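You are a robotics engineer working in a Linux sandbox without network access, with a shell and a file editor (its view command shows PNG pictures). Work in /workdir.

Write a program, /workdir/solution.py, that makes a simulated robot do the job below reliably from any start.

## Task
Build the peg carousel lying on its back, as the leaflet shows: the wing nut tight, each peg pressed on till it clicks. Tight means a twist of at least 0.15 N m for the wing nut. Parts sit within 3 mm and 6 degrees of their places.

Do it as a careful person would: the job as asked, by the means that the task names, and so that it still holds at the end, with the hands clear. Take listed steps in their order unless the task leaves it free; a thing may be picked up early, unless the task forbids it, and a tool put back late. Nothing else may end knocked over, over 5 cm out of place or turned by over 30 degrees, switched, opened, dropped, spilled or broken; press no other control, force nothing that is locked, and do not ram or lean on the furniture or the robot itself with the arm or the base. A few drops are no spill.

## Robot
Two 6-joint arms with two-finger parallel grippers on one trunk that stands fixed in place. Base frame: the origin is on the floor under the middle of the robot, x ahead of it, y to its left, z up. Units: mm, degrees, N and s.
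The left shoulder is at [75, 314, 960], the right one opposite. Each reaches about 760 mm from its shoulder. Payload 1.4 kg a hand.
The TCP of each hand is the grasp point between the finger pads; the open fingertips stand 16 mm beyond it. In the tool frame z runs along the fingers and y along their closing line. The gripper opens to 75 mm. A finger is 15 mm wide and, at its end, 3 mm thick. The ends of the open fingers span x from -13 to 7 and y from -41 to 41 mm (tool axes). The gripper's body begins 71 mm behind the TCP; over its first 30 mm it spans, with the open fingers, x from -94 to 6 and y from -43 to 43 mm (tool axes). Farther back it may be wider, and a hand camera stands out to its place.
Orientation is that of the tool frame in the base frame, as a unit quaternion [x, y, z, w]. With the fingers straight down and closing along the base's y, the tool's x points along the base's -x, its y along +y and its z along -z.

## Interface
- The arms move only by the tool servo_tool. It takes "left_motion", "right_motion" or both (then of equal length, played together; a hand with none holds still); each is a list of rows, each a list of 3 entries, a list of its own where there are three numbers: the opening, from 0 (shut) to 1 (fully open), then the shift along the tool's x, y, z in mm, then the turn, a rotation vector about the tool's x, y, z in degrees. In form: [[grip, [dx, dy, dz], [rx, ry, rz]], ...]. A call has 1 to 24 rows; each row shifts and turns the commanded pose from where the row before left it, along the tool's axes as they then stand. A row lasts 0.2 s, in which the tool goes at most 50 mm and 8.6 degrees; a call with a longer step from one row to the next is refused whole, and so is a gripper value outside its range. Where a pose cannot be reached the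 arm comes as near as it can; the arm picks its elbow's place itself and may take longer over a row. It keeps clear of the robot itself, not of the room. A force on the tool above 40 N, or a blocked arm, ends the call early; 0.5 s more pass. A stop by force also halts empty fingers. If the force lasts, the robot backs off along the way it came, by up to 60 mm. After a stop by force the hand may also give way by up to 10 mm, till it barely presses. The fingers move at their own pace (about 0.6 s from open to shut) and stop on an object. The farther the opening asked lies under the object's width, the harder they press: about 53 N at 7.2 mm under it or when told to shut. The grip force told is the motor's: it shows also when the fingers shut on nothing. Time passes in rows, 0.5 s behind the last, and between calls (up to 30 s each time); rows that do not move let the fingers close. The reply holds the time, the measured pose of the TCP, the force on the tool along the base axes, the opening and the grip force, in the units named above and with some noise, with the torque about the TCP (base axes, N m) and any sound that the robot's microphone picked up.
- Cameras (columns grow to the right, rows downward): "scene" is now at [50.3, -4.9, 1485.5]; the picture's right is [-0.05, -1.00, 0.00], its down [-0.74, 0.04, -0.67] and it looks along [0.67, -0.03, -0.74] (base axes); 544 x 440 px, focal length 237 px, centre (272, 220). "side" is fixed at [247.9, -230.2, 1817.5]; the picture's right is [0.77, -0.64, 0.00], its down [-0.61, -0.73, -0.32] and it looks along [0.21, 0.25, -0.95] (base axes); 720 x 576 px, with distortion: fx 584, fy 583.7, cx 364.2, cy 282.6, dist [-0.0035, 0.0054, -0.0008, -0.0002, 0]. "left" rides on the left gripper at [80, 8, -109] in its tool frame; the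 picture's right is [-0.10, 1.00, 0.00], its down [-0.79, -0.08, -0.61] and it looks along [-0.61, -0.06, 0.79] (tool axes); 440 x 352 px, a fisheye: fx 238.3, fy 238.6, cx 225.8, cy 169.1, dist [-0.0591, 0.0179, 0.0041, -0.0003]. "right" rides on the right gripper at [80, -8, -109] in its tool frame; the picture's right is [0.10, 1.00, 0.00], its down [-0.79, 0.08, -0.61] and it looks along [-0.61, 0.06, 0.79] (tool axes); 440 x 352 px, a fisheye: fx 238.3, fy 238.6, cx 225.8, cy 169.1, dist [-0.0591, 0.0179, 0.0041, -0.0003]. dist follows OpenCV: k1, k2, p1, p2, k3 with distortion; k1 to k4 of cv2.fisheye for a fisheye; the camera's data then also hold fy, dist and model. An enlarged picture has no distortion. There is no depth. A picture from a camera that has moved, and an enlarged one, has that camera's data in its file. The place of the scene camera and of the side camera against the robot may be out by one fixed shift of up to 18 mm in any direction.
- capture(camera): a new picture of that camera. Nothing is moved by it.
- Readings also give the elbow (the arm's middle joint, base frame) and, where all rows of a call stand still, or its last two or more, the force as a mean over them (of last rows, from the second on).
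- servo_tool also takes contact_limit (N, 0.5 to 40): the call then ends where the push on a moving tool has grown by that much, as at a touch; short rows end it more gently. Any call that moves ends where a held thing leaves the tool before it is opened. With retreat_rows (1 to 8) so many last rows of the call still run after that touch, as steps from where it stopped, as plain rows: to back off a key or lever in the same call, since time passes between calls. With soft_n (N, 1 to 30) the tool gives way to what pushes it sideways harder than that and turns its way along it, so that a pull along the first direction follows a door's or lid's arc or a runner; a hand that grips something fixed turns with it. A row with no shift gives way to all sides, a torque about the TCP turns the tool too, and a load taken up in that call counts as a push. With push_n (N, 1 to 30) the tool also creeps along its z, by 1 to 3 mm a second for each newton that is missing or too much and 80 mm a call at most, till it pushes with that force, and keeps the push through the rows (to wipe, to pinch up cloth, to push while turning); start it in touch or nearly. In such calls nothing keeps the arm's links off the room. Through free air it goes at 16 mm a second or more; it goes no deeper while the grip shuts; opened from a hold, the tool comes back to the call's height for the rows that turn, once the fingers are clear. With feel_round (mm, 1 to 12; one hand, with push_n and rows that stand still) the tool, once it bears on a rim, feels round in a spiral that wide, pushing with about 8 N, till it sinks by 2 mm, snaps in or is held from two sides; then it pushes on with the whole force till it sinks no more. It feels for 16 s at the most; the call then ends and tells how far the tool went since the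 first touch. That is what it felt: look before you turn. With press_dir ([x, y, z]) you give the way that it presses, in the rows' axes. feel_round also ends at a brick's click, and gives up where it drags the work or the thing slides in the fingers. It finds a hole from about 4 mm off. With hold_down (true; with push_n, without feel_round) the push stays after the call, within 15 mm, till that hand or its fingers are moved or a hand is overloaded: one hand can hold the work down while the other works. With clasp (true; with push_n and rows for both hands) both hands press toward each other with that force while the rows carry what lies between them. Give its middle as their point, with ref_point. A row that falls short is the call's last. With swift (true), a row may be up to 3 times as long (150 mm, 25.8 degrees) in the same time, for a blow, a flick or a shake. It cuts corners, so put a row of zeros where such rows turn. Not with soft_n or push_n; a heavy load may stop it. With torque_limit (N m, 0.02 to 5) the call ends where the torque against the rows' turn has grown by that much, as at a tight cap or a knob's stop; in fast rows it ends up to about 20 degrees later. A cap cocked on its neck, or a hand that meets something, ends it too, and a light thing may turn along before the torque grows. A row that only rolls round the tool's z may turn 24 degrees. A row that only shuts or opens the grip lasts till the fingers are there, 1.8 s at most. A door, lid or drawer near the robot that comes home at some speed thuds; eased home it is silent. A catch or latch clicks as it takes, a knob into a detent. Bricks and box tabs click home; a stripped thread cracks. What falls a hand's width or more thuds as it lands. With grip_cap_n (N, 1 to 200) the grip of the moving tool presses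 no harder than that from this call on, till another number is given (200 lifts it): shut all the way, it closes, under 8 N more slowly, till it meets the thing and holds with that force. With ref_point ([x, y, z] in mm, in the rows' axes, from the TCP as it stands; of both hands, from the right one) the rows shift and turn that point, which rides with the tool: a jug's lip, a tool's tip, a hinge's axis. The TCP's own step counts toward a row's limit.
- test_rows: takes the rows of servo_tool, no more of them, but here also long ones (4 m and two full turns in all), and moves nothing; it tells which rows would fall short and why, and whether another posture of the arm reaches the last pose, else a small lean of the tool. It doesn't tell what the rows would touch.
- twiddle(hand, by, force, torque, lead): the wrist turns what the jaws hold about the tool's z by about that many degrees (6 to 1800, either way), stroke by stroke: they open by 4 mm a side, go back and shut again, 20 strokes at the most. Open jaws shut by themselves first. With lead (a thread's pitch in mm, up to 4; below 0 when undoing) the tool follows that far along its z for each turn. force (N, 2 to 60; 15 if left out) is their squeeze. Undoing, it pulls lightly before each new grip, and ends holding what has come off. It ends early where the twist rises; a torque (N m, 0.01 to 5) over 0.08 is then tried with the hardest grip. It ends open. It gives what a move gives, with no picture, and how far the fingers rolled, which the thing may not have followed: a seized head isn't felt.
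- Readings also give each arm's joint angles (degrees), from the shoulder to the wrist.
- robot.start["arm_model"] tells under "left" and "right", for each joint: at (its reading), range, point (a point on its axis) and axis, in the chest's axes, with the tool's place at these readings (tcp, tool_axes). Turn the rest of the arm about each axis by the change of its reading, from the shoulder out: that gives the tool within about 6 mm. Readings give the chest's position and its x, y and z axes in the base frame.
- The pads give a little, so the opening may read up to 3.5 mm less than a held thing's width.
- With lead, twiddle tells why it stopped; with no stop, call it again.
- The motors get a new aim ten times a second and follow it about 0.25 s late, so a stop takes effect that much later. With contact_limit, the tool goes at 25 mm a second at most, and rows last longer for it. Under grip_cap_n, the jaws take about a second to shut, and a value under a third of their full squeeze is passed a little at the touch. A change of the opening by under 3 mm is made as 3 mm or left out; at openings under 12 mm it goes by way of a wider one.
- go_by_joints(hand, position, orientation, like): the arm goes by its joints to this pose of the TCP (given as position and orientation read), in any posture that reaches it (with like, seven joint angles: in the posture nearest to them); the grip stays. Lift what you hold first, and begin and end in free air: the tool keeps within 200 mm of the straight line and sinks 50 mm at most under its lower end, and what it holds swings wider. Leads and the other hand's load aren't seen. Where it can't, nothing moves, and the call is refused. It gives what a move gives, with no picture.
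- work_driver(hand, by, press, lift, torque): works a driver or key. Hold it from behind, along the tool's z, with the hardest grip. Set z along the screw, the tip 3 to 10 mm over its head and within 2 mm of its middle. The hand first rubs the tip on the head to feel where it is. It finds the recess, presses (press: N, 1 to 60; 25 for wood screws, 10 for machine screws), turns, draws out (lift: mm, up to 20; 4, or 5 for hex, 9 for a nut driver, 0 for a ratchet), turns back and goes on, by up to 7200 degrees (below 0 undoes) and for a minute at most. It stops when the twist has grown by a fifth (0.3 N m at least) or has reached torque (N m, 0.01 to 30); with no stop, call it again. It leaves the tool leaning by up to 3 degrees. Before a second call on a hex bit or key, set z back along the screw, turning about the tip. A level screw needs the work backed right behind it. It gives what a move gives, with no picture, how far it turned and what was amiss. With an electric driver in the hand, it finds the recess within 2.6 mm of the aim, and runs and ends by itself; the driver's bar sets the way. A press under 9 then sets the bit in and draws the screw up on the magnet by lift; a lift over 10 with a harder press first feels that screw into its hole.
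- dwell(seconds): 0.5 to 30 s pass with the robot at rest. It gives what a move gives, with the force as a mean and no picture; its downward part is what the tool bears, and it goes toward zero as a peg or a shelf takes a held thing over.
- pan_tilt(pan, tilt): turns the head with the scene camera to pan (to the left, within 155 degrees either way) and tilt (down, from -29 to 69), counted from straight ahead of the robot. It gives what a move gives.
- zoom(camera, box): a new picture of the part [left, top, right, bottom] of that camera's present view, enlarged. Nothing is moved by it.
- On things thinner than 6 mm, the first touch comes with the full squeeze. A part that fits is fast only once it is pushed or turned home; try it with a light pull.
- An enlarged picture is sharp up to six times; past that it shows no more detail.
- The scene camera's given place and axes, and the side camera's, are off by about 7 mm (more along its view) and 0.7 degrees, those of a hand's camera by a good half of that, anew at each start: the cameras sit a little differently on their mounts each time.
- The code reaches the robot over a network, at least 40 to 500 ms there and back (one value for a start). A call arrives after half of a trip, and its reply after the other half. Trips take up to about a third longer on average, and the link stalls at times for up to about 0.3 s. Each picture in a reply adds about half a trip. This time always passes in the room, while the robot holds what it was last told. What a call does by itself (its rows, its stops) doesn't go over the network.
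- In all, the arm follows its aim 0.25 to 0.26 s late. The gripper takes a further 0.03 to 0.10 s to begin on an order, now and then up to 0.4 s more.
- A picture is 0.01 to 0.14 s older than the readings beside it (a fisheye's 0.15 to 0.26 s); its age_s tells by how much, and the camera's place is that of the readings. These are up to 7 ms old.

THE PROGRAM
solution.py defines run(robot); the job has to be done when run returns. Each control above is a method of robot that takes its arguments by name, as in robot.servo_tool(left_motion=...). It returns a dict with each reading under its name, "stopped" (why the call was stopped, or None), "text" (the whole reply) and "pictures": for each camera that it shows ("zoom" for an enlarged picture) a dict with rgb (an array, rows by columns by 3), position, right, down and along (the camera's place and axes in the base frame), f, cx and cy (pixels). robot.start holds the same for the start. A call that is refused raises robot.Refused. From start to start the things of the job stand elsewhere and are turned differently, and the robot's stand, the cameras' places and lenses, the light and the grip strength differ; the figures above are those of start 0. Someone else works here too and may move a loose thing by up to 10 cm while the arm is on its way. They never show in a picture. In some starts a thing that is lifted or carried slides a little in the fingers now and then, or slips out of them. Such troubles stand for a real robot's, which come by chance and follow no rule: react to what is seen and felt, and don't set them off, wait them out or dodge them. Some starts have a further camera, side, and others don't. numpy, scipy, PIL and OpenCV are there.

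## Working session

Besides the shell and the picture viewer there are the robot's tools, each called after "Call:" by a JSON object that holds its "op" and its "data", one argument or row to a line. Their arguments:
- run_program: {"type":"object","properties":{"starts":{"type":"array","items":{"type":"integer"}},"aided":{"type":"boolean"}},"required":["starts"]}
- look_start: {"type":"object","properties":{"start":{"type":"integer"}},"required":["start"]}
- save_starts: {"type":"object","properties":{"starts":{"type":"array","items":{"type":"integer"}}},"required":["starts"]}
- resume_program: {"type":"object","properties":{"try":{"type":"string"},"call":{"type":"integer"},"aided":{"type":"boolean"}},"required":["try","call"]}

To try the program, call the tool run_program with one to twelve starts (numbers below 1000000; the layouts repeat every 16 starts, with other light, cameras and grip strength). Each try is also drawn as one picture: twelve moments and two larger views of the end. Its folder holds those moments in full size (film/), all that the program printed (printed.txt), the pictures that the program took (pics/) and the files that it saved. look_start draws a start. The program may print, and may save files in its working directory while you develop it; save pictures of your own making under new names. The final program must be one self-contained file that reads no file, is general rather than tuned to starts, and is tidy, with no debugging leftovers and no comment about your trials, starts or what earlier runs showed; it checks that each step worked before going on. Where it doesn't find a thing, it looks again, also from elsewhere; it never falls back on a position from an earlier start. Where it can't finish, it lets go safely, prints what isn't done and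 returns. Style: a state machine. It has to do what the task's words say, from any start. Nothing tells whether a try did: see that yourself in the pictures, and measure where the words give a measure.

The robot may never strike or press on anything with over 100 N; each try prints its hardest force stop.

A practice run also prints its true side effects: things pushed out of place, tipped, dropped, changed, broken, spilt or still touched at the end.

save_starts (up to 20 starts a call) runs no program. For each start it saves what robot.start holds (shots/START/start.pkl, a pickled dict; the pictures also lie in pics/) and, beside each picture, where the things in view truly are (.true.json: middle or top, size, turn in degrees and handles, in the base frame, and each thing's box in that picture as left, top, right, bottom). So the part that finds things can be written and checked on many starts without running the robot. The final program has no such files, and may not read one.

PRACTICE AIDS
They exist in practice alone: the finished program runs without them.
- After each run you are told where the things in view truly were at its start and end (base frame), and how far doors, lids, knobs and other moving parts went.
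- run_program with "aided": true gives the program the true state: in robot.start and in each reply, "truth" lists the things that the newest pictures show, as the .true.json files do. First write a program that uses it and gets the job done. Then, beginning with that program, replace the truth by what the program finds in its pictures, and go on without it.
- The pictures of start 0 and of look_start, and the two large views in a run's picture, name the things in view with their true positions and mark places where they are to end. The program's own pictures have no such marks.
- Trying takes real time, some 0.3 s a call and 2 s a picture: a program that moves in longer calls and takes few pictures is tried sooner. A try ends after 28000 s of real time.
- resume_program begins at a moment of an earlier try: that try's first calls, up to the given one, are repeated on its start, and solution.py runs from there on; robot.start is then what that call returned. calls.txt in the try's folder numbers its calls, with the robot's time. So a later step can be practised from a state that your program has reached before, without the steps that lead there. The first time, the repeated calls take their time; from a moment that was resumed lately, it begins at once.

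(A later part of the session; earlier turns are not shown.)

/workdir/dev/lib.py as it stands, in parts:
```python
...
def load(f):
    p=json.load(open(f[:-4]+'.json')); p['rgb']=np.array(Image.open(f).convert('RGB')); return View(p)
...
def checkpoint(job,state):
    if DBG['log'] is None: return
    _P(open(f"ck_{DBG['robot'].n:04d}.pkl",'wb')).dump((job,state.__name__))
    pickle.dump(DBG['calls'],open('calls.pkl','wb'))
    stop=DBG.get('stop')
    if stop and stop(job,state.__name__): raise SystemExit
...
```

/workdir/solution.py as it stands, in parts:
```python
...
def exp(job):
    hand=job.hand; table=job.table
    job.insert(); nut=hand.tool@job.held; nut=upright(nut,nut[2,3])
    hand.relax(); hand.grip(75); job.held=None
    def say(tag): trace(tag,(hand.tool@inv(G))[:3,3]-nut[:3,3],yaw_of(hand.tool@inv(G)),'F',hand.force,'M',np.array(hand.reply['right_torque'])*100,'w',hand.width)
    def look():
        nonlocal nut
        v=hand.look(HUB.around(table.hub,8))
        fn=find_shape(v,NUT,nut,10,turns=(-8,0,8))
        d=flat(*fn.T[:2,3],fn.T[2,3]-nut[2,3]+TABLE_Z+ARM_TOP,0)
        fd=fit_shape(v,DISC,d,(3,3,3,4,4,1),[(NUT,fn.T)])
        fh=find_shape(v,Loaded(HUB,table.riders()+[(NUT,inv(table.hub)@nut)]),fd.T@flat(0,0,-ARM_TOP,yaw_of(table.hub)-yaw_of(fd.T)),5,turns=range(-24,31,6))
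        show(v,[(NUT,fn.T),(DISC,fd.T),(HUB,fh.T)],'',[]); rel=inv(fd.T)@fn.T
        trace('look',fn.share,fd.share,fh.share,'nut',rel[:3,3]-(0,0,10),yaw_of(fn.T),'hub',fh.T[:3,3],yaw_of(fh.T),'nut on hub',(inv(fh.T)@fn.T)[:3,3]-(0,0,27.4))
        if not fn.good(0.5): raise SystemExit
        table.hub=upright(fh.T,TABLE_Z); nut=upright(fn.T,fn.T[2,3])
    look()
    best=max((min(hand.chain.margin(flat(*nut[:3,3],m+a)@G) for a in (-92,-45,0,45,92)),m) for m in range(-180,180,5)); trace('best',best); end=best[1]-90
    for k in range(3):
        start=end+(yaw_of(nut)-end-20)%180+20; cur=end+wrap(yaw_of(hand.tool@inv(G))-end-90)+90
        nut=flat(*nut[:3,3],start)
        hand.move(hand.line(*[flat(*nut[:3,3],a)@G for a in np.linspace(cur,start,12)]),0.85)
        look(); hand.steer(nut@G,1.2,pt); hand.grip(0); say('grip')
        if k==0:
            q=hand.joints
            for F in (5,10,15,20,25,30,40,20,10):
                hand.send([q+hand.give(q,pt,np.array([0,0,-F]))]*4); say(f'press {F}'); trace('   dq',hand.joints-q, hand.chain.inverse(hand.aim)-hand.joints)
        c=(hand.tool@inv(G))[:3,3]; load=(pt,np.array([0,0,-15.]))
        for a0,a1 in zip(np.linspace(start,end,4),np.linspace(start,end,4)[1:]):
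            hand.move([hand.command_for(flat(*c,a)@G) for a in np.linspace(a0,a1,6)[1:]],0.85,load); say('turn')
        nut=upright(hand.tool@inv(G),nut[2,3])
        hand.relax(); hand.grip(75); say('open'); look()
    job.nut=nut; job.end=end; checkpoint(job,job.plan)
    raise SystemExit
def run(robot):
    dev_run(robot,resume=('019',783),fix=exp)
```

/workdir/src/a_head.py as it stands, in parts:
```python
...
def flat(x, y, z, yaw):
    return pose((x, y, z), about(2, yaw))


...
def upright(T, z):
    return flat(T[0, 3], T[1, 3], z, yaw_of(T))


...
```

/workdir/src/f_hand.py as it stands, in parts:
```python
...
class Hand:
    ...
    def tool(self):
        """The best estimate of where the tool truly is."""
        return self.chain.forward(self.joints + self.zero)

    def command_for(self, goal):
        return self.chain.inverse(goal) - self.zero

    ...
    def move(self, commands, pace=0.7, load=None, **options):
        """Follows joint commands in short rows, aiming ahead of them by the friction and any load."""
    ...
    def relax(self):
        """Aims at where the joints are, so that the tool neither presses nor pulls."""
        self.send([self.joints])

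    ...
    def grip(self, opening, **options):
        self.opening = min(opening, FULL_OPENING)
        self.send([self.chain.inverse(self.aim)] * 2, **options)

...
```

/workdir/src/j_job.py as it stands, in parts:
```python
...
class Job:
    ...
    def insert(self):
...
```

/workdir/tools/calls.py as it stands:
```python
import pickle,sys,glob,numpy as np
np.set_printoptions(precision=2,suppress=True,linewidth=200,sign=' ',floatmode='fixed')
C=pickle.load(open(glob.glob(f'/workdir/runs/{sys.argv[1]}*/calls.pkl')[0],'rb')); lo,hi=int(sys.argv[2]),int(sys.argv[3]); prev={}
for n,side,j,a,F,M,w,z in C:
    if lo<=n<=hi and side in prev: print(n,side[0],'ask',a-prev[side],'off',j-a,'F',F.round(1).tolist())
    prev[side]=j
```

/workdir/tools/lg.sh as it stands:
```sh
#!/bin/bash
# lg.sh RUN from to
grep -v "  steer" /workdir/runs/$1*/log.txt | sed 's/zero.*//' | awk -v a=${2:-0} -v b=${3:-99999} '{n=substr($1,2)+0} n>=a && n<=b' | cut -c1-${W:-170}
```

Call:
{"op": "resume_program", "data": {
  "try": "019_start1",
  "call": 783,
  "aided": true
}}

```text
start 1: the program ran to its end; ended at 1181 s after 23 calls; force stops 0; side effects: pc nut is still touched; picture: runs/022_start1/film.png
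truly, at the start (base frame, mm): carousel hub middle [491.0, -51.0, 761.0], turned -141.0 degrees; carousel arm middle [372.0, 279.0, 758.0], turned -100.0 degrees; carousel arm middle [414.0, 272.0, 758.0], turned -100.0 degrees; carousel arm middle [456.0, 264.0, 758.0], turned -100.0 degrees; carousel arm middle [499.0, 257.0, 758.0], turned -100.0 degrees; carousel arm middle [541.0, 250.0, 758.0], turned -100.0 degrees; carousel arm middle [583.0, 243.0, 758.0], turned -100.0 degrees; locking disc middle [550.0, -270.0, 749.0], turned -90.0 degrees; swivel peg middle [390.0, -245.0, 781.0], turned -90.0 degrees; swivel peg middle [390.0, -320.0, 781.0], turned -90.0 degrees; swivel peg middle [390.0, -395.0, 781.0], turned -90.0 degrees; swivel peg middle [460.0, -245.0, 781.0], turned -90.0 degrees; swivel peg middle [460.0, -320.0, 781.0], turned -90.0 degrees; swivel peg middle [460.0, -395.0, 781.0], turned -90.0 degrees; wing nut middle [550.0, -375.0, 755.0], turned -90.0 degrees; peg tray middle [475.0, -320.0, 746.0], turned -90.0 degrees
truly, at the end (base frame, mm): carousel hub middle [370.0, -39.0, 761.0], turned -169.0 degrees; carousel arm middle [295.0, -16.0, 754.0], turned -169.0 degrees; carousel arm middle [342.0, -69.0, 754.0], turned -107.0 degrees; carousel arm middle [410.0, -53.0, 754.0], turned -46.0 degrees; carousel arm middle [319.0, 50.0, 754.0], turned 129.0 degrees; carousel arm middle [387.0, 63.0, 754.0], turned 69.0 degrees; carousel arm middle [431.0, 11.0, 754.0], turned 11.0 degrees; locking disc middle [364.0, -2.0, 763.0], turned 178.0 degrees; swivel peg middle [390.0, -245.0, 781.0], turned -90.0 degrees; swivel peg middle [390.0, -320.0, 781.0], turned -90.0 degrees; swivel peg middle [390.0, -395.0, 781.0], turned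 -90.0 degrees; swivel peg middle [460.0, -245.0, 781.0], turned -90.0 degrees; swivel peg middle [460.0, -320.0, 781.0], turned -90.0 degrees; swivel peg middle [460.0, -395.0, 781.0], turned -90.0 degrees; wing nut middle [363.0, -3.0, 786.0], turned -139.0 degrees; arm tray middle [486.0, 261.0, 746.0], turned -100.0 degrees
Traceback (most recent call last):
  File "/workdir/dev/lib.py", line 90, in dev_run
    if fix: fix(job)
            ~~~^^^^^
  File "solution.py", line 30, in exp
    hand.send([q+hand.give(q,pt,np.array([0,0,-F]))]*4); say(f'press {F}'); trace('   dq',hand.joints-q, hand.chain.inverse(hand.aim)-hand.joints)
    ~~~~~~~~~^^^^^^^^^^^^^^^^^^^^^^^^^^^^^^^^^^^^^^^^^^
  File "/workdir/src/f_hand.py", line 66, in send
    raise Trouble(reply["stopped"])
lib.Trouble: stopped in row 4 (right hand): the arm was blocked; the commanded pose is now the measured one
real 26 s, cpu 3 s
```

```bash
cd /workdir && tools/lg.sh 022
```

```text
[784] entered [-2.2  1.1 11.7] [-2.6 -3.   2.7]
[786] measure 0.68 331 0.69 158 held [-1.   0.2 23.6] off [ 0.1 -1.8  6.1] [-0.6  0.2 -0.7] 
[786] force [-0.6 -0.4  4.4]
[790] look 0.78 0.62 0.64 nut [ 0.2 -0.6  6.7] 42.98 hub [342.5  -2.  740.5] -106.47 nut on hub [0.6 1.2 6.6]
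[790] best (24.181673240339776, -45)
[793] look 0.74 0.67 0.79 nut [-1.   0.5  6.7] 42.49 hub [345.3   0.9 740.3] -106.58 nut on hub [-0.5 -0.8  7. ]
[799] grip [-0.6  0.2 -2. ] 42.79 F [0.7 0.6 0. ] M [-3.  4.  0.] w 41.00
[800] press 5 [-1.9  0.1 -3.1] 42.81 F [ 0.3 -0.4  3.6] M [-6.  8.  0.] w 41.00
[800]    dq [ 0.1  0.1  0.2 -0.1 -0.1  0.1] [-0.1  1.4  0.7  0.5  0.1 -0. ]
[801] press 10 [-2.5 -0.1 -4. ] 42.83 F [1.5 0.9 8.3] M [-9. 11. -1.] w 41.00
[801]    dq [ 0.1  0.2  0.2 -0.1 -0.1  0.1] [-0.1  2.8  1.5  0.9  0.2  0.1]
[802] press 15 [-2.7 -0.8 -4.9] 42.80 F [ 0.5  0.2 12.9] M [-9. 14. -6.] w 41.00
[802]    dq [ 0.   0.3  0.3 -0.1 -0.2  0. ] [-0.   4.2  2.3  1.3  0.2  0.2]
[803] press 20 [-3.4 -1.2 -5.8] 42.82 F [ 1.6  1.5 18.3] M [-16.  21.  -5.] w 41.00
[803]    dq [ 0.   0.4  0.3 -0.1 -0.3 -0. ] [-0.   5.6  3.1  1.7  0.3  0.3]
[804] press 25 [-5.5 -2.8 -7.7] 42.87 F [-0.2  0.5 22.8] M [-6.  7. -2.] w 41.00
[804]    dq [ 0.   0.4  0.7 -0.2 -0.4 -0. ] [-0.   7.   3.6  2.2  0.4  0.4]
[805] press 30 [ -7.2  -3.6 -10.8] 42.84 F [-0.5 -0.2 26.1] M [10. -3.  0.] w 40.90
[805]    dq [ 0.1  1.   0.5  0.1 -0.4  0.1] [-0.1  7.9  4.7  2.4  0.5  0.3]
[806]    !! ['stopped in row 4 (right hand): the arm was blocked; the commanded pose is now the measured one'] {}
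```

```bash
cd /workdir && sed -i 's/for F in (5,10,15,20,25,30,40,20,10):/for F in (10,15):/; s/for k in range(3):/for k in range(4):/' solution.py
```

```text
(no output)
```

Call:
{"op": "resume_program", "data": {
  "try": "019_start1",
  "call": 783,
  "aided": true
}}

```text
start 1: the program ran to its end; ended at 1268 s after 61 calls; force stops 0; side effects: none; picture: runs/023_start1/film.png
truly, at the start (base frame, mm): carousel hub middle [491.0, -51.0, 761.0], turned -141.0 degrees; carousel arm middle [372.0, 279.0, 758.0], turned -100.0 degrees; carousel arm middle [414.0, 272.0, 758.0], turned -100.0 degrees; carousel arm middle [456.0, 264.0, 758.0], turned -100.0 degrees; carousel arm middle [499.0, 257.0, 758.0], turned -100.0 degrees; carousel arm middle [541.0, 250.0, 758.0], turned -100.0 degrees; carousel arm middle [583.0, 243.0, 758.0], turned -100.0 degrees; locking disc middle [550.0, -270.0, 749.0], turned -90.0 degrees; swivel peg middle [390.0, -245.0, 781.0], turned -90.0 degrees; swivel peg middle [390.0, -320.0, 781.0], turned -90.0 degrees; swivel peg middle [390.0, -395.0, 781.0], turned -90.0 degrees; swivel peg middle [460.0, -245.0, 781.0], turned -90.0 degrees; swivel peg middle [460.0, -320.0, 781.0], turned -90.0 degrees; swivel peg middle [460.0, -395.0, 781.0], turned -90.0 degrees; wing nut middle [550.0, -375.0, 755.0], turned -90.0 degrees; peg tray middle [475.0, -320.0, 746.0], turned -90.0 degrees
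truly, at the end (base frame, mm): carousel hub middle [363.0, -38.0, 761.0], turned -175.0 degrees; carousel arm middle [291.0, -10.0, 754.0], turned -172.0 degrees; carousel arm middle [332.0, -65.0, 754.0], turned -112.0 degrees; carousel arm middle [401.0, -57.0, 754.0], turned -52.0 degrees; carousel arm middle [318.0, 54.0, 754.0], turned 128.0 degrees; carousel arm middle [387.0, 62.0, 754.0], turned 67.0 degrees; carousel arm middle [428.0, 6.0, 754.0], turned 7.0 degrees; locking disc middle [360.0, -1.0, 763.0], turned 173.0 degrees; swivel peg middle [390.0, -245.0, 781.0], turned -90.0 degrees; swivel peg middle [390.0, -320.0, 781.0], turned -90.0 degrees; swivel peg middle [390.0, -395.0, 781.0], turned -90.0 degrees; swivel peg middle [460.0, -245.0, 781.0], turned -90.0 degrees; swivel peg middle [460.0, -320.0, 781.0], turned -90.0 degrees; swivel peg middle [460.0, -395.0, 781.0], turned -90.0 degrees; wing nut middle [359.0, -2.0, 784.0], turned -137.0 degrees; arm tray middle [486.0, 261.0, 746.0], turned -100.0 degrees
real 82 s, cpu 7 s
```

```bash
cd /workdir && tools/lg.sh 023 793
```

```text
[793] look 0.74 0.64 0.77 nut [-0.6  0.4  6.7] 42.50 hub [345.3   1.1 740.5] -106.87 nut on hub [-0.5 -0.8  7. ]
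[799] grip [0.6 0.7 0.3] 42.77 F [0.1 0.2 0.2] M [ 0. -1.  0.] w 40.70
[800] press 10 [-1.3  0.5 -1.3] 42.92 F [1.2 1.2 8.4] M [-3.  9. -4.] w 40.70
[800]    dq [ 0.1  0.3 -0.1  0.3 -0.2 -0.1] [-0.1  2.7  1.8  0.7  0.2  0.2]
[801] press 15 [-1.8  0.2 -2.4] 42.94 F [ 1.   1.1 13.1] M [-6. 13. -3.] w 40.70
[801]    dq [ 0.1  0.4  0.   0.1 -0.2 -0.1] [-0.1  4.1  2.6  1.3  0.2  0.3]
[802] turn [-1.9 -1.2 -2.9] -15.61 F [ 1.8 -0.5 13.8] M [-2. 35.  8.] w 40.70
[803] turn [-3.1 -2.9 -3.5] -75.12 F [ 1.6 -1.4 16.8] M [17. 17.  8.] w 40.70
[804] turn [-4.8 -3.1 -3.6] -134.38 F [ 0.8 -0.7 16.3] M [ 0. 21.  9.] w 40.70
[806] open [ 1.8  0.3 -0.8] -134.44 F [1.2 0.6 1.1] M [-2. -1.  1.] w 74.60
[807] look 0.77 0.63 0.66 nut [ 1.  -1.1  5.3] -134.41 hub [341.1  -1.4 740.5] -107.46 nut on hub [0.8 1.7 5.5]
[810] look 0.75 0.68 0.79 nut [-0.9  0.5  6.2] 45.24 hub [344.7   1.2 740.6] -107.66 nut on hub [-0.4 -0.7  6.5]
[814] grip [-0.1 -0.6 -1.5] 45.28 F [-1.  -0.9  0.7] M [2. 3. 3.] w 40.90
[815] turn [-4.  -3.1 -4.4] -14.13 F [-0.6 -1.9 13.9] M [ 4. 46.  6.] w 40.90
[816] turn [-5.3 -3.9 -4.3] -74.18 F [-0.1 -2.5 14.7] M [50.  4.  8.] w 40.90
[817] turn [-6.4 -2.1 -3.8] -134.51 F [ 1.2 -2.1 16.1] M [ 44. -17.   7.] w 40.80
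[819] open [ 2.3  0.  -1.3] -134.68 F [ 0.1 -0.4  1.3] M [ 0.  2. -5.] w 74.80
[820] look 0.79 0.63 0.70 nut [ 0.5 -0.6  4.9] -134.54 hub [339.3  -2.1 740.2] -110.48 nut on hub [0.7 1.6 5. ]
[823] look 0.74 0.69 0.80 nut [-1.   0.9  5.7] 44.99 hub [342.7   0.4 740.4] -110.70 nut on hub [-0.3 -0.7  5.9]
[826] grip [-0.2  0.2 -0.9] 45.09 F [0.2 0.  0.8] M [-4.  6.  1.] w 40.80
[827] turn [-3.2 -2.5 -3.8] -13.88 F [ 0.1 -1.7 14.2] M [ 0. 43.  6.] w 40.80
[828] turn [-5.  -3.3 -3.9] -74.26 F [-0.3 -2.2 14.9] M [40.  4.  7.] w 40.80
[829] turn [-6.1 -2.1 -3.8] -134.37 F [-0.2 -2.2 16.1] M [ 38. -14.   9.] w 40.80
[831] open [ 2.   0.3 -1.6] -134.42 F [-0.1 -0.2  1.5] M [-2.  2. -3.] w 74.80
[832] look 0.82 0.63 0.71 nut [ 0.5 -1.3  4.3] -134.86 hub [337.7  -2.2 740.1] -111.82 nut on hub [0.6 1.7 4.4]
[835] look 0.74 0.69 0.82 nut [-1.2  0.3  5. ] 44.45 hub [341.1   0.9 741. ] -111.94 nut on hub [-0.4 -0.9  5. ]
[838] grip [ 0.6  0.5 -0.1] 44.79 F [1.7 1.5 1.6] M [-5.  7.  2.] w 40.70
[839] turn [-1.8 -1.9 -2.9] -14.03 F [ 1.4  0.8 13.6] M [-2. 41.  9.] w 40.70
[840] turn [-3.6 -3.2 -3.4] -74.05 F [ 0.4 -3.2 15.3] M [15. 27.  7.] w 40.70
[841] turn [-4.9 -2.9 -3.8] -134.05 F [-0.5 -1.2 15.4] M [21.  0.  9.] w 40.70
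[843] open [ 1.7  0.3 -1.4] -134.10 F [0.4 0.8 1.3] M [-5.  4. -2.] w 74.60
[844] look 0.81 0.62 0.69 nut [ 0.4 -1.1  3.7] -134.63 hub [337.1  -1.6 740.3] -112.54 nut on hub [0.6 1.6 3.8]
```

```bash
cd /workdir && python - <<'E'
s=open('solution.py').read()
s=s.replace("""    job.insert(); nut=hand.tool@job.held; nut=upright(nut,nut[2,3])
    hand.relax(); hand.grip(75); job.held=None
""","""    nut=job.nut
""")
s=s.replace("range(4):","range(8):").replace("if k==0:","if k==-1:").replace("resume=('019',783)","resume=('023',844)")
s=s.replace("""        for a0,a1 in zip(np.linspace(start,end,4),np.linspace(start,end,4)[1:]):
            hand.move([hand.command_for(flat(*c,a)@G) for a in np.linspace(a0,a1,6)[1:]],0.85,load); say('turn')""","""        N=2 if k<4 else 7
        for a0,a1 in zip(np.linspace(start,end,N),np.linspace(start,end,N)[1:]):
            hand.move([hand.command_for(flat(*c,a)@G) for a in np.linspace(a0,a1,30//(N-1)+1)[1:]],0.85,load); say('turn')""")
s=s.replace("say('open'); look()","look(); job.nut=nut; checkpoint(job,job.plan)").replace("[0,0,-15.]","[0,0,-20.]")
open('solution.py','w').write(s)
E
```

```text
(no output)
```

Call:
{"op": "resume_program", "data": {
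  "try": "023_start1",
  "call": 844,
  "aided": true
}}

```text
start 1: the program ran to its end; ended at 1559 s after 161 calls; force stops 0; side effects: none; picture: runs/024_start1/film.png
truly, at the start (base frame, mm): carousel hub middle [491.0, -51.0, 761.0], turned -141.0 degrees; carousel arm middle [372.0, 279.0, 758.0], turned -100.0 degrees; carousel arm middle [414.0, 272.0, 758.0], turned -100.0 degrees; carousel arm middle [456.0, 264.0, 758.0], turned -100.0 degrees; carousel arm middle [499.0, 257.0, 758.0], turned -100.0 degrees; carousel arm middle [541.0, 250.0, 758.0], turned -100.0 degrees; carousel arm middle [583.0, 243.0, 758.0], turned -100.0 degrees; locking disc middle [550.0, -270.0, 749.0], turned -90.0 degrees; swivel peg middle [390.0, -245.0, 781.0], turned -90.0 degrees; swivel peg middle [390.0, -320.0, 781.0], turned -90.0 degrees; swivel peg middle [390.0, -395.0, 781.0], turned -90.0 degrees; swivel peg middle [460.0, -245.0, 781.0], turned -90.0 degrees; swivel peg middle [460.0, -320.0, 781.0], turned -90.0 degrees; swivel peg middle [460.0, -395.0, 781.0], turned -90.0 degrees; wing nut middle [550.0, -375.0, 755.0], turned -90.0 degrees; peg tray middle [475.0, -320.0, 746.0], turned -90.0 degrees
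truly, at the end (base frame, mm): carousel hub middle [361.0, -33.0, 761.0], turned -178.0 degrees; carousel arm middle [291.0, 0.0, 754.0], turned -175.0 degrees; carousel arm middle [329.0, -58.0, 754.0], turned -115.0 degrees; carousel arm middle [397.0, -55.0, 754.0], turned -57.0 degrees; carousel arm middle [322.0, 61.0, 754.0], turned 125.0 degrees; carousel arm middle [391.0, 66.0, 754.0], turned 65.0 degrees; carousel arm middle [429.0, 7.0, 754.0], turned 2.0 degrees; locking disc middle [361.0, 4.0, 763.0], turned 170.0 degrees; swivel peg middle [390.0, -245.0, 781.0], turned -90.0 degrees; swivel peg middle [390.0, -320.0, 781.0], turned -90.0 degrees; swivel peg middle [390.0, -395.0, 781.0], turned -90.0 degrees; swivel peg middle [460.0, -245.0, 781.0], turned -90.0 degrees; swivel peg middle [460.0, -320.0, 781.0], turned -90.0 degrees; swivel peg middle [460.0, -395.0, 781.0], turned -90.0 degrees; wing nut middle [360.0, 4.0, 779.0], turned -136.0 degrees; arm tray middle [486.0, 261.0, 746.0], turned -100.0 degrees
real 206 s, cpu 14 s
```

```bash
cd /workdir && tools/lg.sh 024 | sed 's/look 0... 0... 0... nut [^]]*]/look/'
```

```text
[845] look -134.67 hub [337.1  -1.7 740.3] -112.52 nut on hub [0.6 1.7 3.7]
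[845] best (23.633501621108536, -45)
[848] look 44.93 hub [340.8   0.7 740.6] -112.65 nut on hub [-0.3 -0.8  4.4]
[851] grip [ 0.7 -0.3 -1.2] 45.28 F [1.7 1.6 1.3] M [-8.  7. -4.] w 40.80
[853] turn [-5.9 -2.4 -5.1] -134.36 F [-0.4  0.7 20.6] M [ 52. -25.   8.] w 40.80
[856] look -134.57 hub [336.   -1.5 740.2] -113.60 nut on hub [0.6 1.5 3.3]
[859] look 44.70 hub [339.3   0.6 740.5] -113.91 nut on hub [-0.3 -0.7  3.9]
[863] grip [ 0.7 -0.5 -0.7] 45.00 F [2.1 2.4 1.9] M [-20.  11.  -2.] w 40.80
[865] turn [-5.7 -2.4 -5.3] -134.36 F [-0.7 -0.4 21. ] M [ 47. -31.   9.] w 40.80
[868] look -133.96 hub [334.6  -2.3 740.2] -113.57 nut on hub [0.6 1.6 2.7]
[871] look 45.26 hub [338.3  -0.  740.5] -113.86 nut on hub [-0.3 -0.6  3.5]
[875] grip [ 0.9  0.3 -1.5] 45.46 F [-1.2 -1.   0.9] M [ 5. -3. -4.] w 40.80
[877] turn [-5.5 -1.4 -5.7] -134.64 F [ 0.5 -0.2 21.2] M [ 52. -24.   8.] w 40.80
[880] look -134.81 hub [335.2  -1.3 739.8] -114.17 nut on hub [0.5 1.5 2.2]
[883] look 44.55 hub [338.5   1.4 740.8] -114.37 nut on hub [-0.4 -0.7  2.6]
[898] grip [ 1.6 -0.1 -1.3] 44.46 F [0.9 1.2 1.4] M [-2.  8.  1.] w 40.80
[900] turn [-5.1 -1.1 -5.6] -134.23 F [-1.5 -0.6 21.2] M [ 47. -29.   9.] w 40.90
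[903] look -133.56 hub [337.8   2.5 740. ] -114.45 nut on hub [0.4 1.6 1.5]
[906] look 45.85 hub [341.1   4.8 740.7] -114.64 nut on hub [-0.3 -0.7  2.1]
[915] grip [ 0.3  0.6 -1.5] 46.12 F [0.2 0.4 1.5] M [-4.  8. -1.] w 40.80
[916] turn [-2.6 -1.5 -5.7] 16.65 F [ 1.8 -0.1 20.7] M [-9. 52.  6.] w 40.80
[917] turn [-3.1 -2.2 -5.4] -13.40 F [-0.1 -1.2 21.2] M [-8. 55.  9.] w 40.80
[918] turn [-4.  -2.6 -5.5] -43.62 F [ 0.5 -1.5 21.6] M [16. 43. 11.] w 40.80
[919] turn [-5.6 -3.6 -6.3] -73.96 F [ 1.3 -0.7 21.4] M [53. 13. 10.] w 40.80
[920] turn [-5.5 -2.5 -5.4] -104.45 F [-0.8 -1.9 22.1] M [60. -7. 11.] w 40.80
[921] turn [-5.8 -1.9 -5.6] -134.61 F [-0.1  0.1 20.3] M [ 59. -24.  10.] w 40.80
[924] look -134.92 hub [337.7   2.8 740. ] -115.20 nut on hub [0.5 1.5 0.9]
[927] look 44.54 hub [340.5   5.6 740.6] -115.23 nut on hub [-0.3 -0.7  1.4]
[942] grip [ 2.9 -1.  -2.3] 44.52 F [-0.4  0.3  1.7] M [ 1. -6. -3.] w 41.00
[943] turn [-0.4 -3.2 -6.2] 16.04 F [-1.1  0.7 21.1] M [-7. 15.  8.] w 41.00
[944] turn [-1.4 -4.3 -6.4] -14.04 F [ 1.   0.7 20.4] M [-6. 12.  7.] w 41.00
[945] turn [-2.6 -4.2 -6.5] -44.09 F [-0.9 -2.2 22.4] M [-4.  6.  9.] w 41.00
[946] turn [-4.  -4.2 -6.9] -73.85 F [ 0.6 -0.2 21.5] M [19.  0.  8.] w 41.00
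[947] turn [-4.8 -3.2 -6.9] -103.66 F [-0.3  0.5 22.2] M [18.  1. 11.] w 41.00
[948] turn [-4.6 -2.2 -7.2] -133.89 F [-0.3  0.7 21.7] M [ 0. 10.  6.] w 41.00
[951] look -133.33 hub [339.    2.9 740.3] -115.48 nut on hub [0.5 1.5 0.3]
[954] look 46.18 hub [341.5   6.2 740.7] -115.50 nut on hub [-0.3 -0.7  0.9]
[969] grip [ 1.3 -0.7 -2.9] 46.23 F [0.1 0.7 1.5] M [-3.  5. -4.] w 41.00
[970] turn [-1.2 -3.2 -7. ] 17.45 F [ 0.3  0.  20.9] M [ 8. 15.  4.] w 41.00
[971] turn [-1.9 -4.1 -7.1] -13.01 F [-2.7 -2.1 21.1] M [ 9. 21.  8.] w 41.00
[972] turn [-2.6 -4.3 -7.2] -43.28 F [-2.1 -2.  21.4] M [ 12. -13.   9.] w 41.00
[973] turn [-5.2 -5.  -8.2] -73.16 F [ 1.   0.3 22.6] M [13.  3.  9.] w 41.00
[974] turn [-5.3 -3.5 -7.8] -103.67 F [ 0.2 -0.2 23.1] M [12. -3. 11.] w 41.00
[975] turn [-6.6 -3.9 -8.7] -134.21 F [ 1.7  1.5 21.9] M [-3.  8.  9.] w 41.00
[978] look -133.79 hub [339.1   3.5 740.3] -115.66 nut on hub [ 0.5  1.5 -0.2]
[981] look 45.67 hub [341.2   6.5 740.8] -115.72 nut on hub [-0.3 -0.7  0.3]
[996] grip [ 1.1 -1.  -2.6] 45.61 F [0.4 0.9 2. ] M [-7. 13. -1.] w 40.90
[997] turn [-1.4 -2.9 -7. ] 17.02 F [-0.6  1.2 20.7] M [-6. 26.  6.] w 40.90
[998] turn [-1.3 -3.8 -6.9] -13.33 F [ 0.2  0.3 20.2] M [-6. 28.  9.] w 40.90
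[999] turn [-2.  -4.7 -7.4] -43.39 F [-2.  -1.4 21.5] M [-9.  8.  9.] w 40.90
[1000] turn [-4.8 -5.5 -8.4] -73.62 F [ 1.4 -0.4 21.7] M [12.  2. 12.] w 40.90
[1001] turn [-5.  -4.6 -8.2] -103.56 F [ 0.7  0.3 22.6] M [9. 9. 8.] w 40.90
[1002] turn [-4.4 -4.3 -7.9] -133.80 F [ 0.4 -0.4 23.2] M [ 0. 13. 11.] w 40.90
[1005] look -133.70 hub [339.2   2.3 740.1] -115.99 nut on hub [ 0.5  1.6 -1. ]
```

```bash
cd /workdir && sed -n '/^\[981\]/,/^\[996\]/p' runs/024_start1/log.txt | cut -c1-120 | head -20; sed -i "s/range(8):/range(2):/; s/N=2 if k<4 else 7/N=11/; s/resume=('023',844)/resume=('024',1005)/" solution.py
```

```text
[981] look 0.70 0.77 0.73 nut [-0.7  0.6  0.2] 45.67 hub [341.2   6.5 740.8] -115.72 nut on hub [-0.3 -0.7  0.3]
[981]   steer [0.3 6.8 8.7] -1.20 1.50 [-0.2 -1.3  0. ]
[982]   steer [-3.2  0.7  2.9] -0.43 0.67 [ 0.7 -0.8  0. ]
[983]   steer [-4.  -0.4  1.4] -0.23 0.43 [ 0.8 -0.8  0. ]
[984]   steer [-2.7 -0.4  1.8] -0.27 0.69 [ 0.7 -0.5  0. ]
[985]   steer [-0.2  0.2  3.4] -0.48 0.71 [ 0.3 -0.1  0. ]
[986]   steer [-1.3  0.1  2.4] -0.35 0.39 [ 0.4 -0.3  0. ]
[987]   steer [-2.2 -0.1  1.4] -0.21 0.41 [ 0.5 -0.5  0. ]
[988]   steer [1.2 1.3 3.4] -0.47 0.67 [-0. -0.  0.]
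[989]   steer [-0.7  0.7  2.3] -0.33 0.35 [ 0.2 -0.3  0. ]
[990]   steer [-1.4  1.   2.6] -0.36 0.56 [ 0.3 -0.5  0. ]
[991]   steer [-0.8  0.6  2.5] -0.35 0.43 [ 0.3 -0.3  0. ]
[992]   steer [-1.2  1.   2.5] -0.35 0.54 [ 0.3 -0.5  0. ]
[993]   steer [-1.1  1.   2.5] -0.35 0.54 [ 0.3 -0.4  0. ]
[994]   steer [-1.2  1.   2.5] -0.35 0.54 [ 0.3 -0.5  0. ]
[996] grip [ 1.1 -1.  -2.6] 45.61 F [0.4 0.9 2. ] M [-7. 13. -1.] w 40.90
```

Call:
{"op": "resume_program", "data": {
  "try": "024_start1",
  "call": 1005,
  "aided": true
}}

```text
start 1: the program ran to its end; ended at 1660 s after 63 calls; force stops 0; side effects: none; picture: runs/025_start1/film.png
truly, at the start (base frame, mm): carousel hub middle [491.0, -51.0, 761.0], turned -141.0 degrees; carousel arm middle [372.0, 279.0, 758.0], turned -100.0 degrees; carousel arm middle [414.0, 272.0, 758.0], turned -100.0 degrees; carousel arm middle [456.0, 264.0, 758.0], turned -100.0 degrees; carousel arm middle [499.0, 257.0, 758.0], turned -100.0 degrees; carousel arm middle [541.0, 250.0, 758.0], turned -100.0 degrees; carousel arm middle [583.0, 243.0, 758.0], turned -100.0 degrees; locking disc middle [550.0, -270.0, 749.0], turned -90.0 degrees; swivel peg middle [390.0, -245.0, 781.0], turned -90.0 degrees; swivel peg middle [390.0, -320.0, 781.0], turned -90.0 degrees; swivel peg middle [390.0, -395.0, 781.0], turned -90.0 degrees; swivel peg middle [460.0, -245.0, 781.0], turned -90.0 degrees; swivel peg middle [460.0, -320.0, 781.0], turned -90.0 degrees; swivel peg middle [460.0, -395.0, 781.0], turned -90.0 degrees; wing nut middle [550.0, -375.0, 755.0], turned -90.0 degrees; peg tray middle [475.0, -320.0, 746.0], turned -90.0 degrees
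truly, at the end (base frame, mm): carousel hub middle [402.0, -6.0, 761.0], turned -113.0 degrees; carousel arm middle [342.0, -56.0, 754.0], turned -111.0 degrees; carousel arm middle [411.0, -46.0, 754.0], turned -50.0 degrees; carousel arm middle [437.0, 18.0, 754.0], turned 8.0 degrees; carousel arm middle [300.0, -2.0, 754.0], turned -170.0 degrees; carousel arm middle [325.0, 62.0, 754.0], turned 130.0 degrees; carousel arm middle [394.0, 72.0, 754.0], turned 68.0 degrees; locking disc middle [368.0, 9.0, 763.0], turned -126.0 degrees; swivel peg middle [390.0, -245.0, 781.0], turned -90.0 degrees; swivel peg middle [390.0, -320.0, 781.0], turned -90.0 degrees; swivel peg middle [390.0, -395.0, 781.0], turned -90.0 degrees; swivel peg middle [460.0, -245.0, 781.0], turned -90.0 degrees; swivel peg middle [460.0, -320.0, 781.0], turned -90.0 degrees; swivel peg middle [460.0, -395.0, 781.0], turned -90.0 degrees; wing nut middle [368.0, 8.0, 779.0], turned -134.0 degrees; arm tray middle [486.0, 261.0, 746.0], turned -100.0 degrees
real 94 s, cpu 5 s
```

```bash
cd /workdir && tools/lg.sh 025 | sed 's/look 0... 0... 0... nut [^]]*]/look/'
```

```text
[1006] look -133.69 hub [339.1   2.3 740.1] -115.99 nut on hub [ 0.5  1.6 -1. ]
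[1006] best (23.418778868239116, -45)
[1009] look 45.98 hub [341.1   6.2 740.9] -116.03 nut on hub [-0.4 -0.8 -0.5]
[1024] grip [ 2.  -0.4 -3.1] 46.10 F [-0.1  0.6  1.9] M [ 3.  6. -8.] w 40.90
[1025] turn [-0.8 -1.8 -7.1] 29.57 F [ 0.7 -0.1 21. ] M [-5. 13. 13.] w 40.90
[1026] turn [-0.6 -2.5 -7.2] 12.02 F [ 0.3 -0.2 21.4] M [-5. 27. 18.] w 40.90
[1027] turn [-1.1 -3.8 -7.4] -5.50 F [-0.1 -1.  21.9] M [ 4.  6. 29.] w 40.90
[1028] turn [-1.8 -4.7 -7.2] -23.55 F [ 0.2  0.2 22.5] M [ 2.  3. 31.] w 40.90
[1029] turn [-1.3 -4.2 -7.4] -41.64 F [ 0.2 -0.9 22.1] M [-6. 16. 40.] w 40.90
[1030] turn [-2.4 -5.2 -7.4] -59.67 F [-0.8 -1.1 22. ] M [ 8. 18. 40.] w 40.90
[1031] turn [-2.7 -2.8 -8.2] -77.58 F [ 1.   0.3 22.3] M [ 5. 11. 42.] w 40.90
[1032] turn [-3.2 -2.2 -8.6] -95.74 F [ 2.2  1.9 21.3] M [-5. 24. 35.] w 40.90
[1033] turn [-3.2 -0.5 -7.7] -113.82 F [ 0.5 -0.7 21.5] M [ 1. 14. 42.] w 40.90
[1034] turn [-2.4 -0.7 -7.3] -131.96 F [ 1.3  0.5 22.1] M [-4. 14. 40.] w 40.90
[1037] look -131.78 hub [340.6   5.9 739.9] -116.55 nut on hub [ 0.5  1.5 -1.1]
[1040] look 48.16 hub [342.4   9.4 740.8] -116.41 nut on hub [-0.2 -0.7 -0.4]
[1055] grip [ 2.9 -0.6 -4.3] 48.05 F [1.6 1.3 2.1] M [-1. 12.  1.] w 41.00
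[1056] turn [-0.  -2.9 -8.9] 32.52 F [-0.6 -0.2 21.7] M [ 8.  5. 30.] w 41.00
[1057] turn [-1.  -4.6 -8.7] 14.33 F [-1.9 -1.3 21.5] M [  8. -11.  33.] w 41.00
[1058] turn [-1.6 -5.5 -8.5] -4.07 F [-1.8 -2.5 22.8] M [ 10. -10.  36.] w 41.00
[1059] turn [-2.4 -5.7 -8.6] -22.27 F [-0.2 -1.6 23. ] M [ 9.  7. 34.] w 41.00
[1060] turn [-2.3 -4.8 -8.3] -40.73 F [-0.8  0.1 22.3] M [ 5. 11. 41.] w 41.00
[1061] turn [-3.3 -4.8 -8.4] -59.06 F [-1.3 -2.4 22.1] M [16.  2. 38.] w 41.00
[1062] turn [-2.7 -3.7 -9.3] -77.10 F [ 0.9 -0.5 23.4] M [ 5.  9. 34.] w 41.00
[1063] turn [-1.8 -2.7 -8.7] -95.49 F [-1.3 -1.6 23.2] M [ 4. 10. 39.] w 41.00
[1064] turn [-0.6 -2.2 -9.7] -113.62 F [ 0.1  0.9 22.3] M [-20.  15.  36.] w 41.00
[1065] turn [ 0.6 -2.9 -9.9] -132.01 F [ 1.5  1.3 21.9] M [-18.  22.  33.] w 41.00
[1068] look -131.21 hub [347.7   6.4 740.2] -111.16 nut on hub [ 0.6  1.7 -1.2]
```

```bash
cd /workdir && python tools/calls.py 024 982 995
```

```text
982 r ask [ 0.53 -0.18 -1.94  1.71 -0.00  0.82] off [-0.27  0.07  0.63 -1.28  0.06 -0.23] F [0.8, 0.3, 0.4]
983 r ask [ 0.27 -0.00 -0.63  1.28 -0.00  0.00] off [-0.20  0.05  0.15 -0.89  0.10 -0.03] F [0.0, 1.0, 1.8]
984 r ask [-0.00 -0.00  0.00  0.80 -0.77  0.00] off [-0.13  0.08 -0.04 -0.62  0.23  0.02] F [1.2, 1.8, 2.2]
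985 r ask [ 0.00 -0.00  0.00  0.65 -0.50  0.00] off [ 0.01 -0.00  0.42 -0.79  0.11 -0.01] F [0.5, 1.0, 0.3]
986 r ask [ 0.31 -0.20 -0.52  0.85  0.58  0.00] off [-0.11  0.01  0.60 -1.01  0.07 -0.04] F [0.3, 1.7, 0.7]
987 r ask [-0.00 -0.00 -0.60  1.01 -0.00  0.00] off [-0.08  0.05  0.27 -0.71  0.00  0.03] F [0.7, 0.9, 1.2]
988 r ask [ 0.00 -0.00  0.00  0.49 -0.46  0.00] off [-0.05 -0.01  0.55 -0.55 -0.11 -0.05] F [0.1, 0.3, 1.4]
989 r ask [ 0.24 -0.00 -0.82  0.78  0.50  0.00] off [-0.11  0.02  0.50 -0.71  0.05  0.10] F [0.9, 1.7, 0.6]
990 r ask [ 0.00 -0.00 -0.50  0.71 -0.00  0.00] off [-0.12  0.01  0.55 -0.84 -0.05 -0.11] F [0.3, 1.0, 0.6]
991 r ask [ 0.23 -0.00 -0.55  0.84 -0.00  0.00] off [-0.13 -0.05  0.62 -0.88  0.01  0.11] F [-0.4, -0.9, 0.4]
992 r ask [ 0.00 -0.00 -0.62  0.88 -0.00  0.00] off [-0.09  0.02  0.59 -0.85 -0.01 -0.09] F [-0.6, 0.7, 0.7]
993 r ask [ 0.21 -0.00 -0.59  0.85 -0.00  0.00] off [-0.20 -0.01  0.62 -0.86  0.00  0.01] F [-0.5, -1.1, 0.4]
994 r ask [ 0.20 -0.00 -0.62  0.86 -0.00  0.00] off [-0.21  0.01  0.59 -0.85 -0.00 -0.01] F [0.6, -0.9, 0.9]
995 r ask [ 0.21 -0.00 -0.59  0.85 -0.00  0.00] off [-0.16 -0.00  0.59 -0.86  0.00  0.06] F [0.0, 0.9, 2.0]
```

```bash
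cd /workdir && python - <<'E'
import pickle,glob,numpy as np
np.set_printoptions(precision=2,suppress=True,linewidth=200,sign=' ',floatmode='fixed')
for r,ns in (('023',(792,809,822,834)),('024',(847,858,870,882,905,926,953,980)),('025',(1008,1039))):
    C={c[0]:c for c in pickle.load(open(f'runs/{r}_start1/calls.pkl','rb'))}
    for n in ns: print(n,C[n][2]-C[n][3],C[n][2])
for r,ns in (('023',(806,819,831,843)),('024',(855,867,879,902,923,950,977,1004)),('025',(1036,1067))):
    C={c[0]:c for c in pickle.load(open(f'runs/{r}_start1/calls.pkl','rb'))}
    for n in ns: print(n,C[n][2]-C[n][3],C[n][2])
E
```

```text
792 [ 0.11  0.21  0.26 -0.27  0.11  0.44] [ 45.96  40.61  76.39  59.39 -14.09 -86.77]
809 [ 0.03  0.24  0.42 -0.51 -0.07  0.43] [ 45.99  40.90  76.46  59.65 -14.29 -89.35]
822 [-0.03  0.12  0.79 -0.83 -0.11  0.40] [ 46.06  40.46  77.58  58.82 -14.33 -89.10]
834 [ 0.16  0.45  0.20 -0.55  0.27  0.26] [ 46.42  40.64  77.44  58.67 -13.95 -88.74]
847 [ 0.05  0.23  0.66 -0.65  0.21  0.28] [ 46.43  40.45  77.95  58.51 -14.00 -88.80]
858 [ 0.10  0.35  0.87 -1.12  0.18  0.44] [ 46.62  40.49  78.45  57.81 -14.03 -88.59]
870 [-0.05  0.28  0.91 -1.14  0.16  0.29] [ 46.54  40.24  78.95  57.66 -14.06 -89.30]
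882 [-0.07  0.46  0.74 -1.12  0.13  0.18] [ 46.57  40.66  78.58  57.40 -14.08 -88.47]
905 [ 0.03  0.61  0.61 -0.96  0.39  0.38] [ 46.78  41.83  76.80  58.49 -13.83 -89.46]
926 [-0.00  0.59  0.94 -1.28  0.34  0.23] [ 46.79  41.81  77.30  57.65 -13.87 -88.16]
953 [-0.13  0.73  0.69 -1.29  0.43  0.09] [ 46.53  42.30  76.52  58.26 -13.79 -90.07]
980 [-0.24  0.60  0.94 -1.36  0.18  0.04] [ 46.46  42.26  76.70  58.04 -14.03 -89.61]
1008 [-0.15  0.70  1.03 -1.59  0.55  0.08] [ 46.44  42.31  77.12  57.58 -13.67 -89.79]
1039 [-0.27  0.85  0.79 -1.51  0.49  0.12] [ 46.50  43.34  75.43  58.70 -13.73 -91.55]
806 [-0.10 -0.29 -0.21  0.18  0.12 -0.04] [ 46.64  41.29  74.72  61.96  15.37  90.95]
819 [-0.24 -0.32 -0.08 -0.00 -0.03 -0.08] [ 46.30  41.55  74.53  62.20  14.13  90.85]
831 [-0.14 -0.31 -0.02 -0.11  0.08 -0.09] [ 46.68  41.08  75.62  61.32  14.64  90.98]
843 [-0.11 -0.37  0.01 -0.06  0.08 -0.06] [ 46.90  41.36  75.15  61.91  14.91  90.88]
855 [-0.09 -0.36 -0.30  0.23  0.10  0.00] [ 46.81  41.29  75.55  61.45  14.36  91.15]
867 [-0.09 -0.52 -0.08 -0.12  0.23 -0.03] [ 46.94  41.07  76.10  60.85  14.50  91.23]
879 [-0.24 -0.50 -0.11 -0.06  0.01 -0.18] [ 46.79  41.30  75.92  61.08  14.12  91.39]
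902 [-0.10 -0.66  0.74 -0.79  0.23  0.06] [ 47.06  41.21  76.76  59.91  14.31  91.34]
923 [-0.29 -0.45 -0.11 -0.49 -0.01 -0.17] [ 46.89  42.22  74.65  60.87  14.02  91.52]
950 [-0.13 -0.47 -0.07 -0.42  0.13 -0.15] [ 47.05  42.66  74.45  60.63  14.15  90.80]
977 [-0.20 -0.50  0.05 -0.62  0.10 -0.08] [ 47.07  43.04  74.35  60.84  14.33  91.29]
1004 [-0.21 -0.54  0.89 -1.57  0.16 -0.11] [ 46.97  42.89  75.30  59.46  14.63  90.75]
1036 [-0.18 -0.39  0.10 -0.92  0.16 -0.04] [ 47.13  43.04  74.51  59.02  14.62  89.05]
1067 [-0.18 -0.78  0.36 -0.94  0.22  0.03] [ 47.17  43.83  73.32  59.48  15.50  89.22]
```

```bash
cd /workdir && cat dev/t_plan.py dev/truth.py && time python dev/t_plan.py
```

```text
import sys; sys.path.insert(0,'/workdir/dev')
from truth import *
for s in range(16):
    st=pickle.load(open(f'shots/{s}/start.pkl','rb')); L,R=FakeHand(st,'left'),FakeHand(st,'right')
    th=things_of(s); P=[true_pose(t) for t in th]
    trays=[T for sh,T in P if sh is None]
    pegs=[T for sh,T in P if sh is PEG]; disc=[T for sh,T in P if sh is DISC][0]; nut=[T for sh,T in P if sh is NUT][0]
    if len(trays)<2:
        c=np.mean([T[:3,3] for T in pegs],0); y=yaw_of(pegs[0]); trays.append(flat(*(c+heading(y+90)*45),y))
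    site=choose_site([L,R],trays,EDGES[s],[])
    room=tray_gap(trays,site)
    sl=[seat_cost(L,ARMS,flat(*site,a)@pose((PIN_RADIUS,0,0))) for a in range(-180,180,10)]
    pc=[min(c+strain(R,seat@sq) for g,sq,c in PEGS.grasps if np.allclose(g,sq) for seat in [flat(*site,a)@pose((117,0,ARM_TOP))]) for a in range(-180,180,10)]
    nm=[R.chain.margin(pose(site+UP*52,tool_turn(a))) for a in range(-60,150,30)]
    f=lambda v:''.join('x' if not np.isfinite(c) else str(min(9,int(c))) for c in v)
    print(s,L.chain.base[:2],site[:2],int(room),'slots',f(sl),'pegs',f(pc),'nut',np.round(nm).astype(int))
from lib import *
import glob
def things_of(s):
    th={}
    for f in glob.glob(f'/workdir/shots/{s}/pics/*.true.json'):
        for t in json.load(open(f))['things']: th[(t['name'],tuple(t['centre']))]=t
    return list(th.values())
def true_pose(t):
    c=np.array(t['centre']); z=t['foot_top_z'][0]; n=t['name']
    if n=='carousel hub':
        yaw=t['yaw']+60; c=c-37*heading(yaw+30); return HUB,flat(c[0],c[1],TABLE_Z,yaw)
    if n=='carousel arm': return ARM,flat(c[0],c[1],z,t['yaw'])@pose((-48.75,0,0))
    sh={'locking disc':DISC,'wing nut':NUT,'swivel peg':PEG}.get(n)
    return sh,flat(c[0],c[1],z,t['yaw'])
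class FakeHand:
    def __init__(s,st,side): s.chain=Chain(st['arm_model'][side]['point'][0]); s.side=side
EDGES=dict(zip(range(16),(325,250,280,335,335,322,320,168,222,313,235,322,278,233,318,277)))
0 [ 60. 300.] [437.  63.] 137 slots xxx2000000000000000000000014xxxxxxxx pegs 00000000000018xxxxxxxxxxxxxxxxxx7000 nut [ 15 -32 -49 -56 -56 -48 -29]
1 [ 60. 300.] [389.   0.] 187 slots xx2000000000000000000000014xxxxxxxxx pegs 000000000000000012222222222211000000 nut [21 33 29 27 27 30 34]
2 [ 60. 300.] [398. -84.] 141 slots x4101222222222222222222003xxxxxxxxxx pegs 000000000000000000111111110000000000 nut [32 40 37 36 37 39 37]
3 [ 60. 300.] [447.  12.] 142 slots xxx100001111111111111100002xxxxxxxxx pegs 000000000000013333445555544333200000 nut [ 24  15 -21 -36 -33   2  22]
4 [ 60. 300.] [447. -45.] 142 slots xx3004322222222222222233014xxxxxxxxx pegs 000000000000001222222332222221000000 nut [30 28 23 21 22 27 32]
5 [ 60. 300.] [440.   0.] 170 slots xx4100001111122211111100003xxxxxxxxx pegs 000000000000012233333333333322200000 nut [25 23 10 -1  3 17 26]
6 [ 60. 300.] [432. -84.] 143 slots xx22xx5333332222333336xx12xxxxxxxxxx pegs 000000000000000112222222221100000000 nut [34 35 32 30 32 35 34]
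7 [ 60. 300.] [330.   0.] 287 slots x3000000000000000000000002xxxxxxxxxx pegs 000000000000000000011111111100000000 nut [16 41 38 36 36 38 41]
8 [ 60. 300.] [361.  63.] 143 slots xx3000000000000000000000002xxxxxxxxx pegs 000000000000000122223333333222210000 nut [13 29 23 16 14 21 27]
9 [ 60. 300.] [440.   0.] 227 slots xx4100001111122211111100003xxxxxxxxx pegs 000000000000012233333333333322200000 nut [25 23 10 -1  3 17 26]
10 [ 60. 300.] [374.  33.] 161 slots xx3000000000000000000000003xxxxxxxxx pegs 000000000000000112222222222222100000 nut [17 31 27 23 23 26 31]
11 [ 60. 300.] [440.   0.] 223 slots xx4100001111122211111100003xxxxxxxxx pegs 000000000000012233333333333322200000 nut [25 23 10 -1  3 17 26]
12 [ 60. 300.] [417.   0.] 168 slots xx3000000011111111100000003xxxxxxxxx pegs 000000000000001222223333322222100000 nut [23 28 23 19 20 25 30]
13 [ 60. 300.] [372.  36.] 155 slots xx3000000000000000000000003xxxxxxxxx pegs 000000000000000112222222222222100000 nut [16 31 27 23 23 26 31]
14 [ 60. 300.] [442.   0.] 238 slots xx4100001111222221111100003xxxxxxxxx pegs 000000000000012233333333333332200000 nut [25 22  8 -5  1 15 25]
15 [ 60. 300.] [389. -96.] 140 slots x4003222222222222222223014xxxxxxxxxx pegs 000000000000000000011111100000000000 nut [33 42 40 39 39 42 36]
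real	0m2.616s
user	0m2.185s
sys	0m0.233s
```

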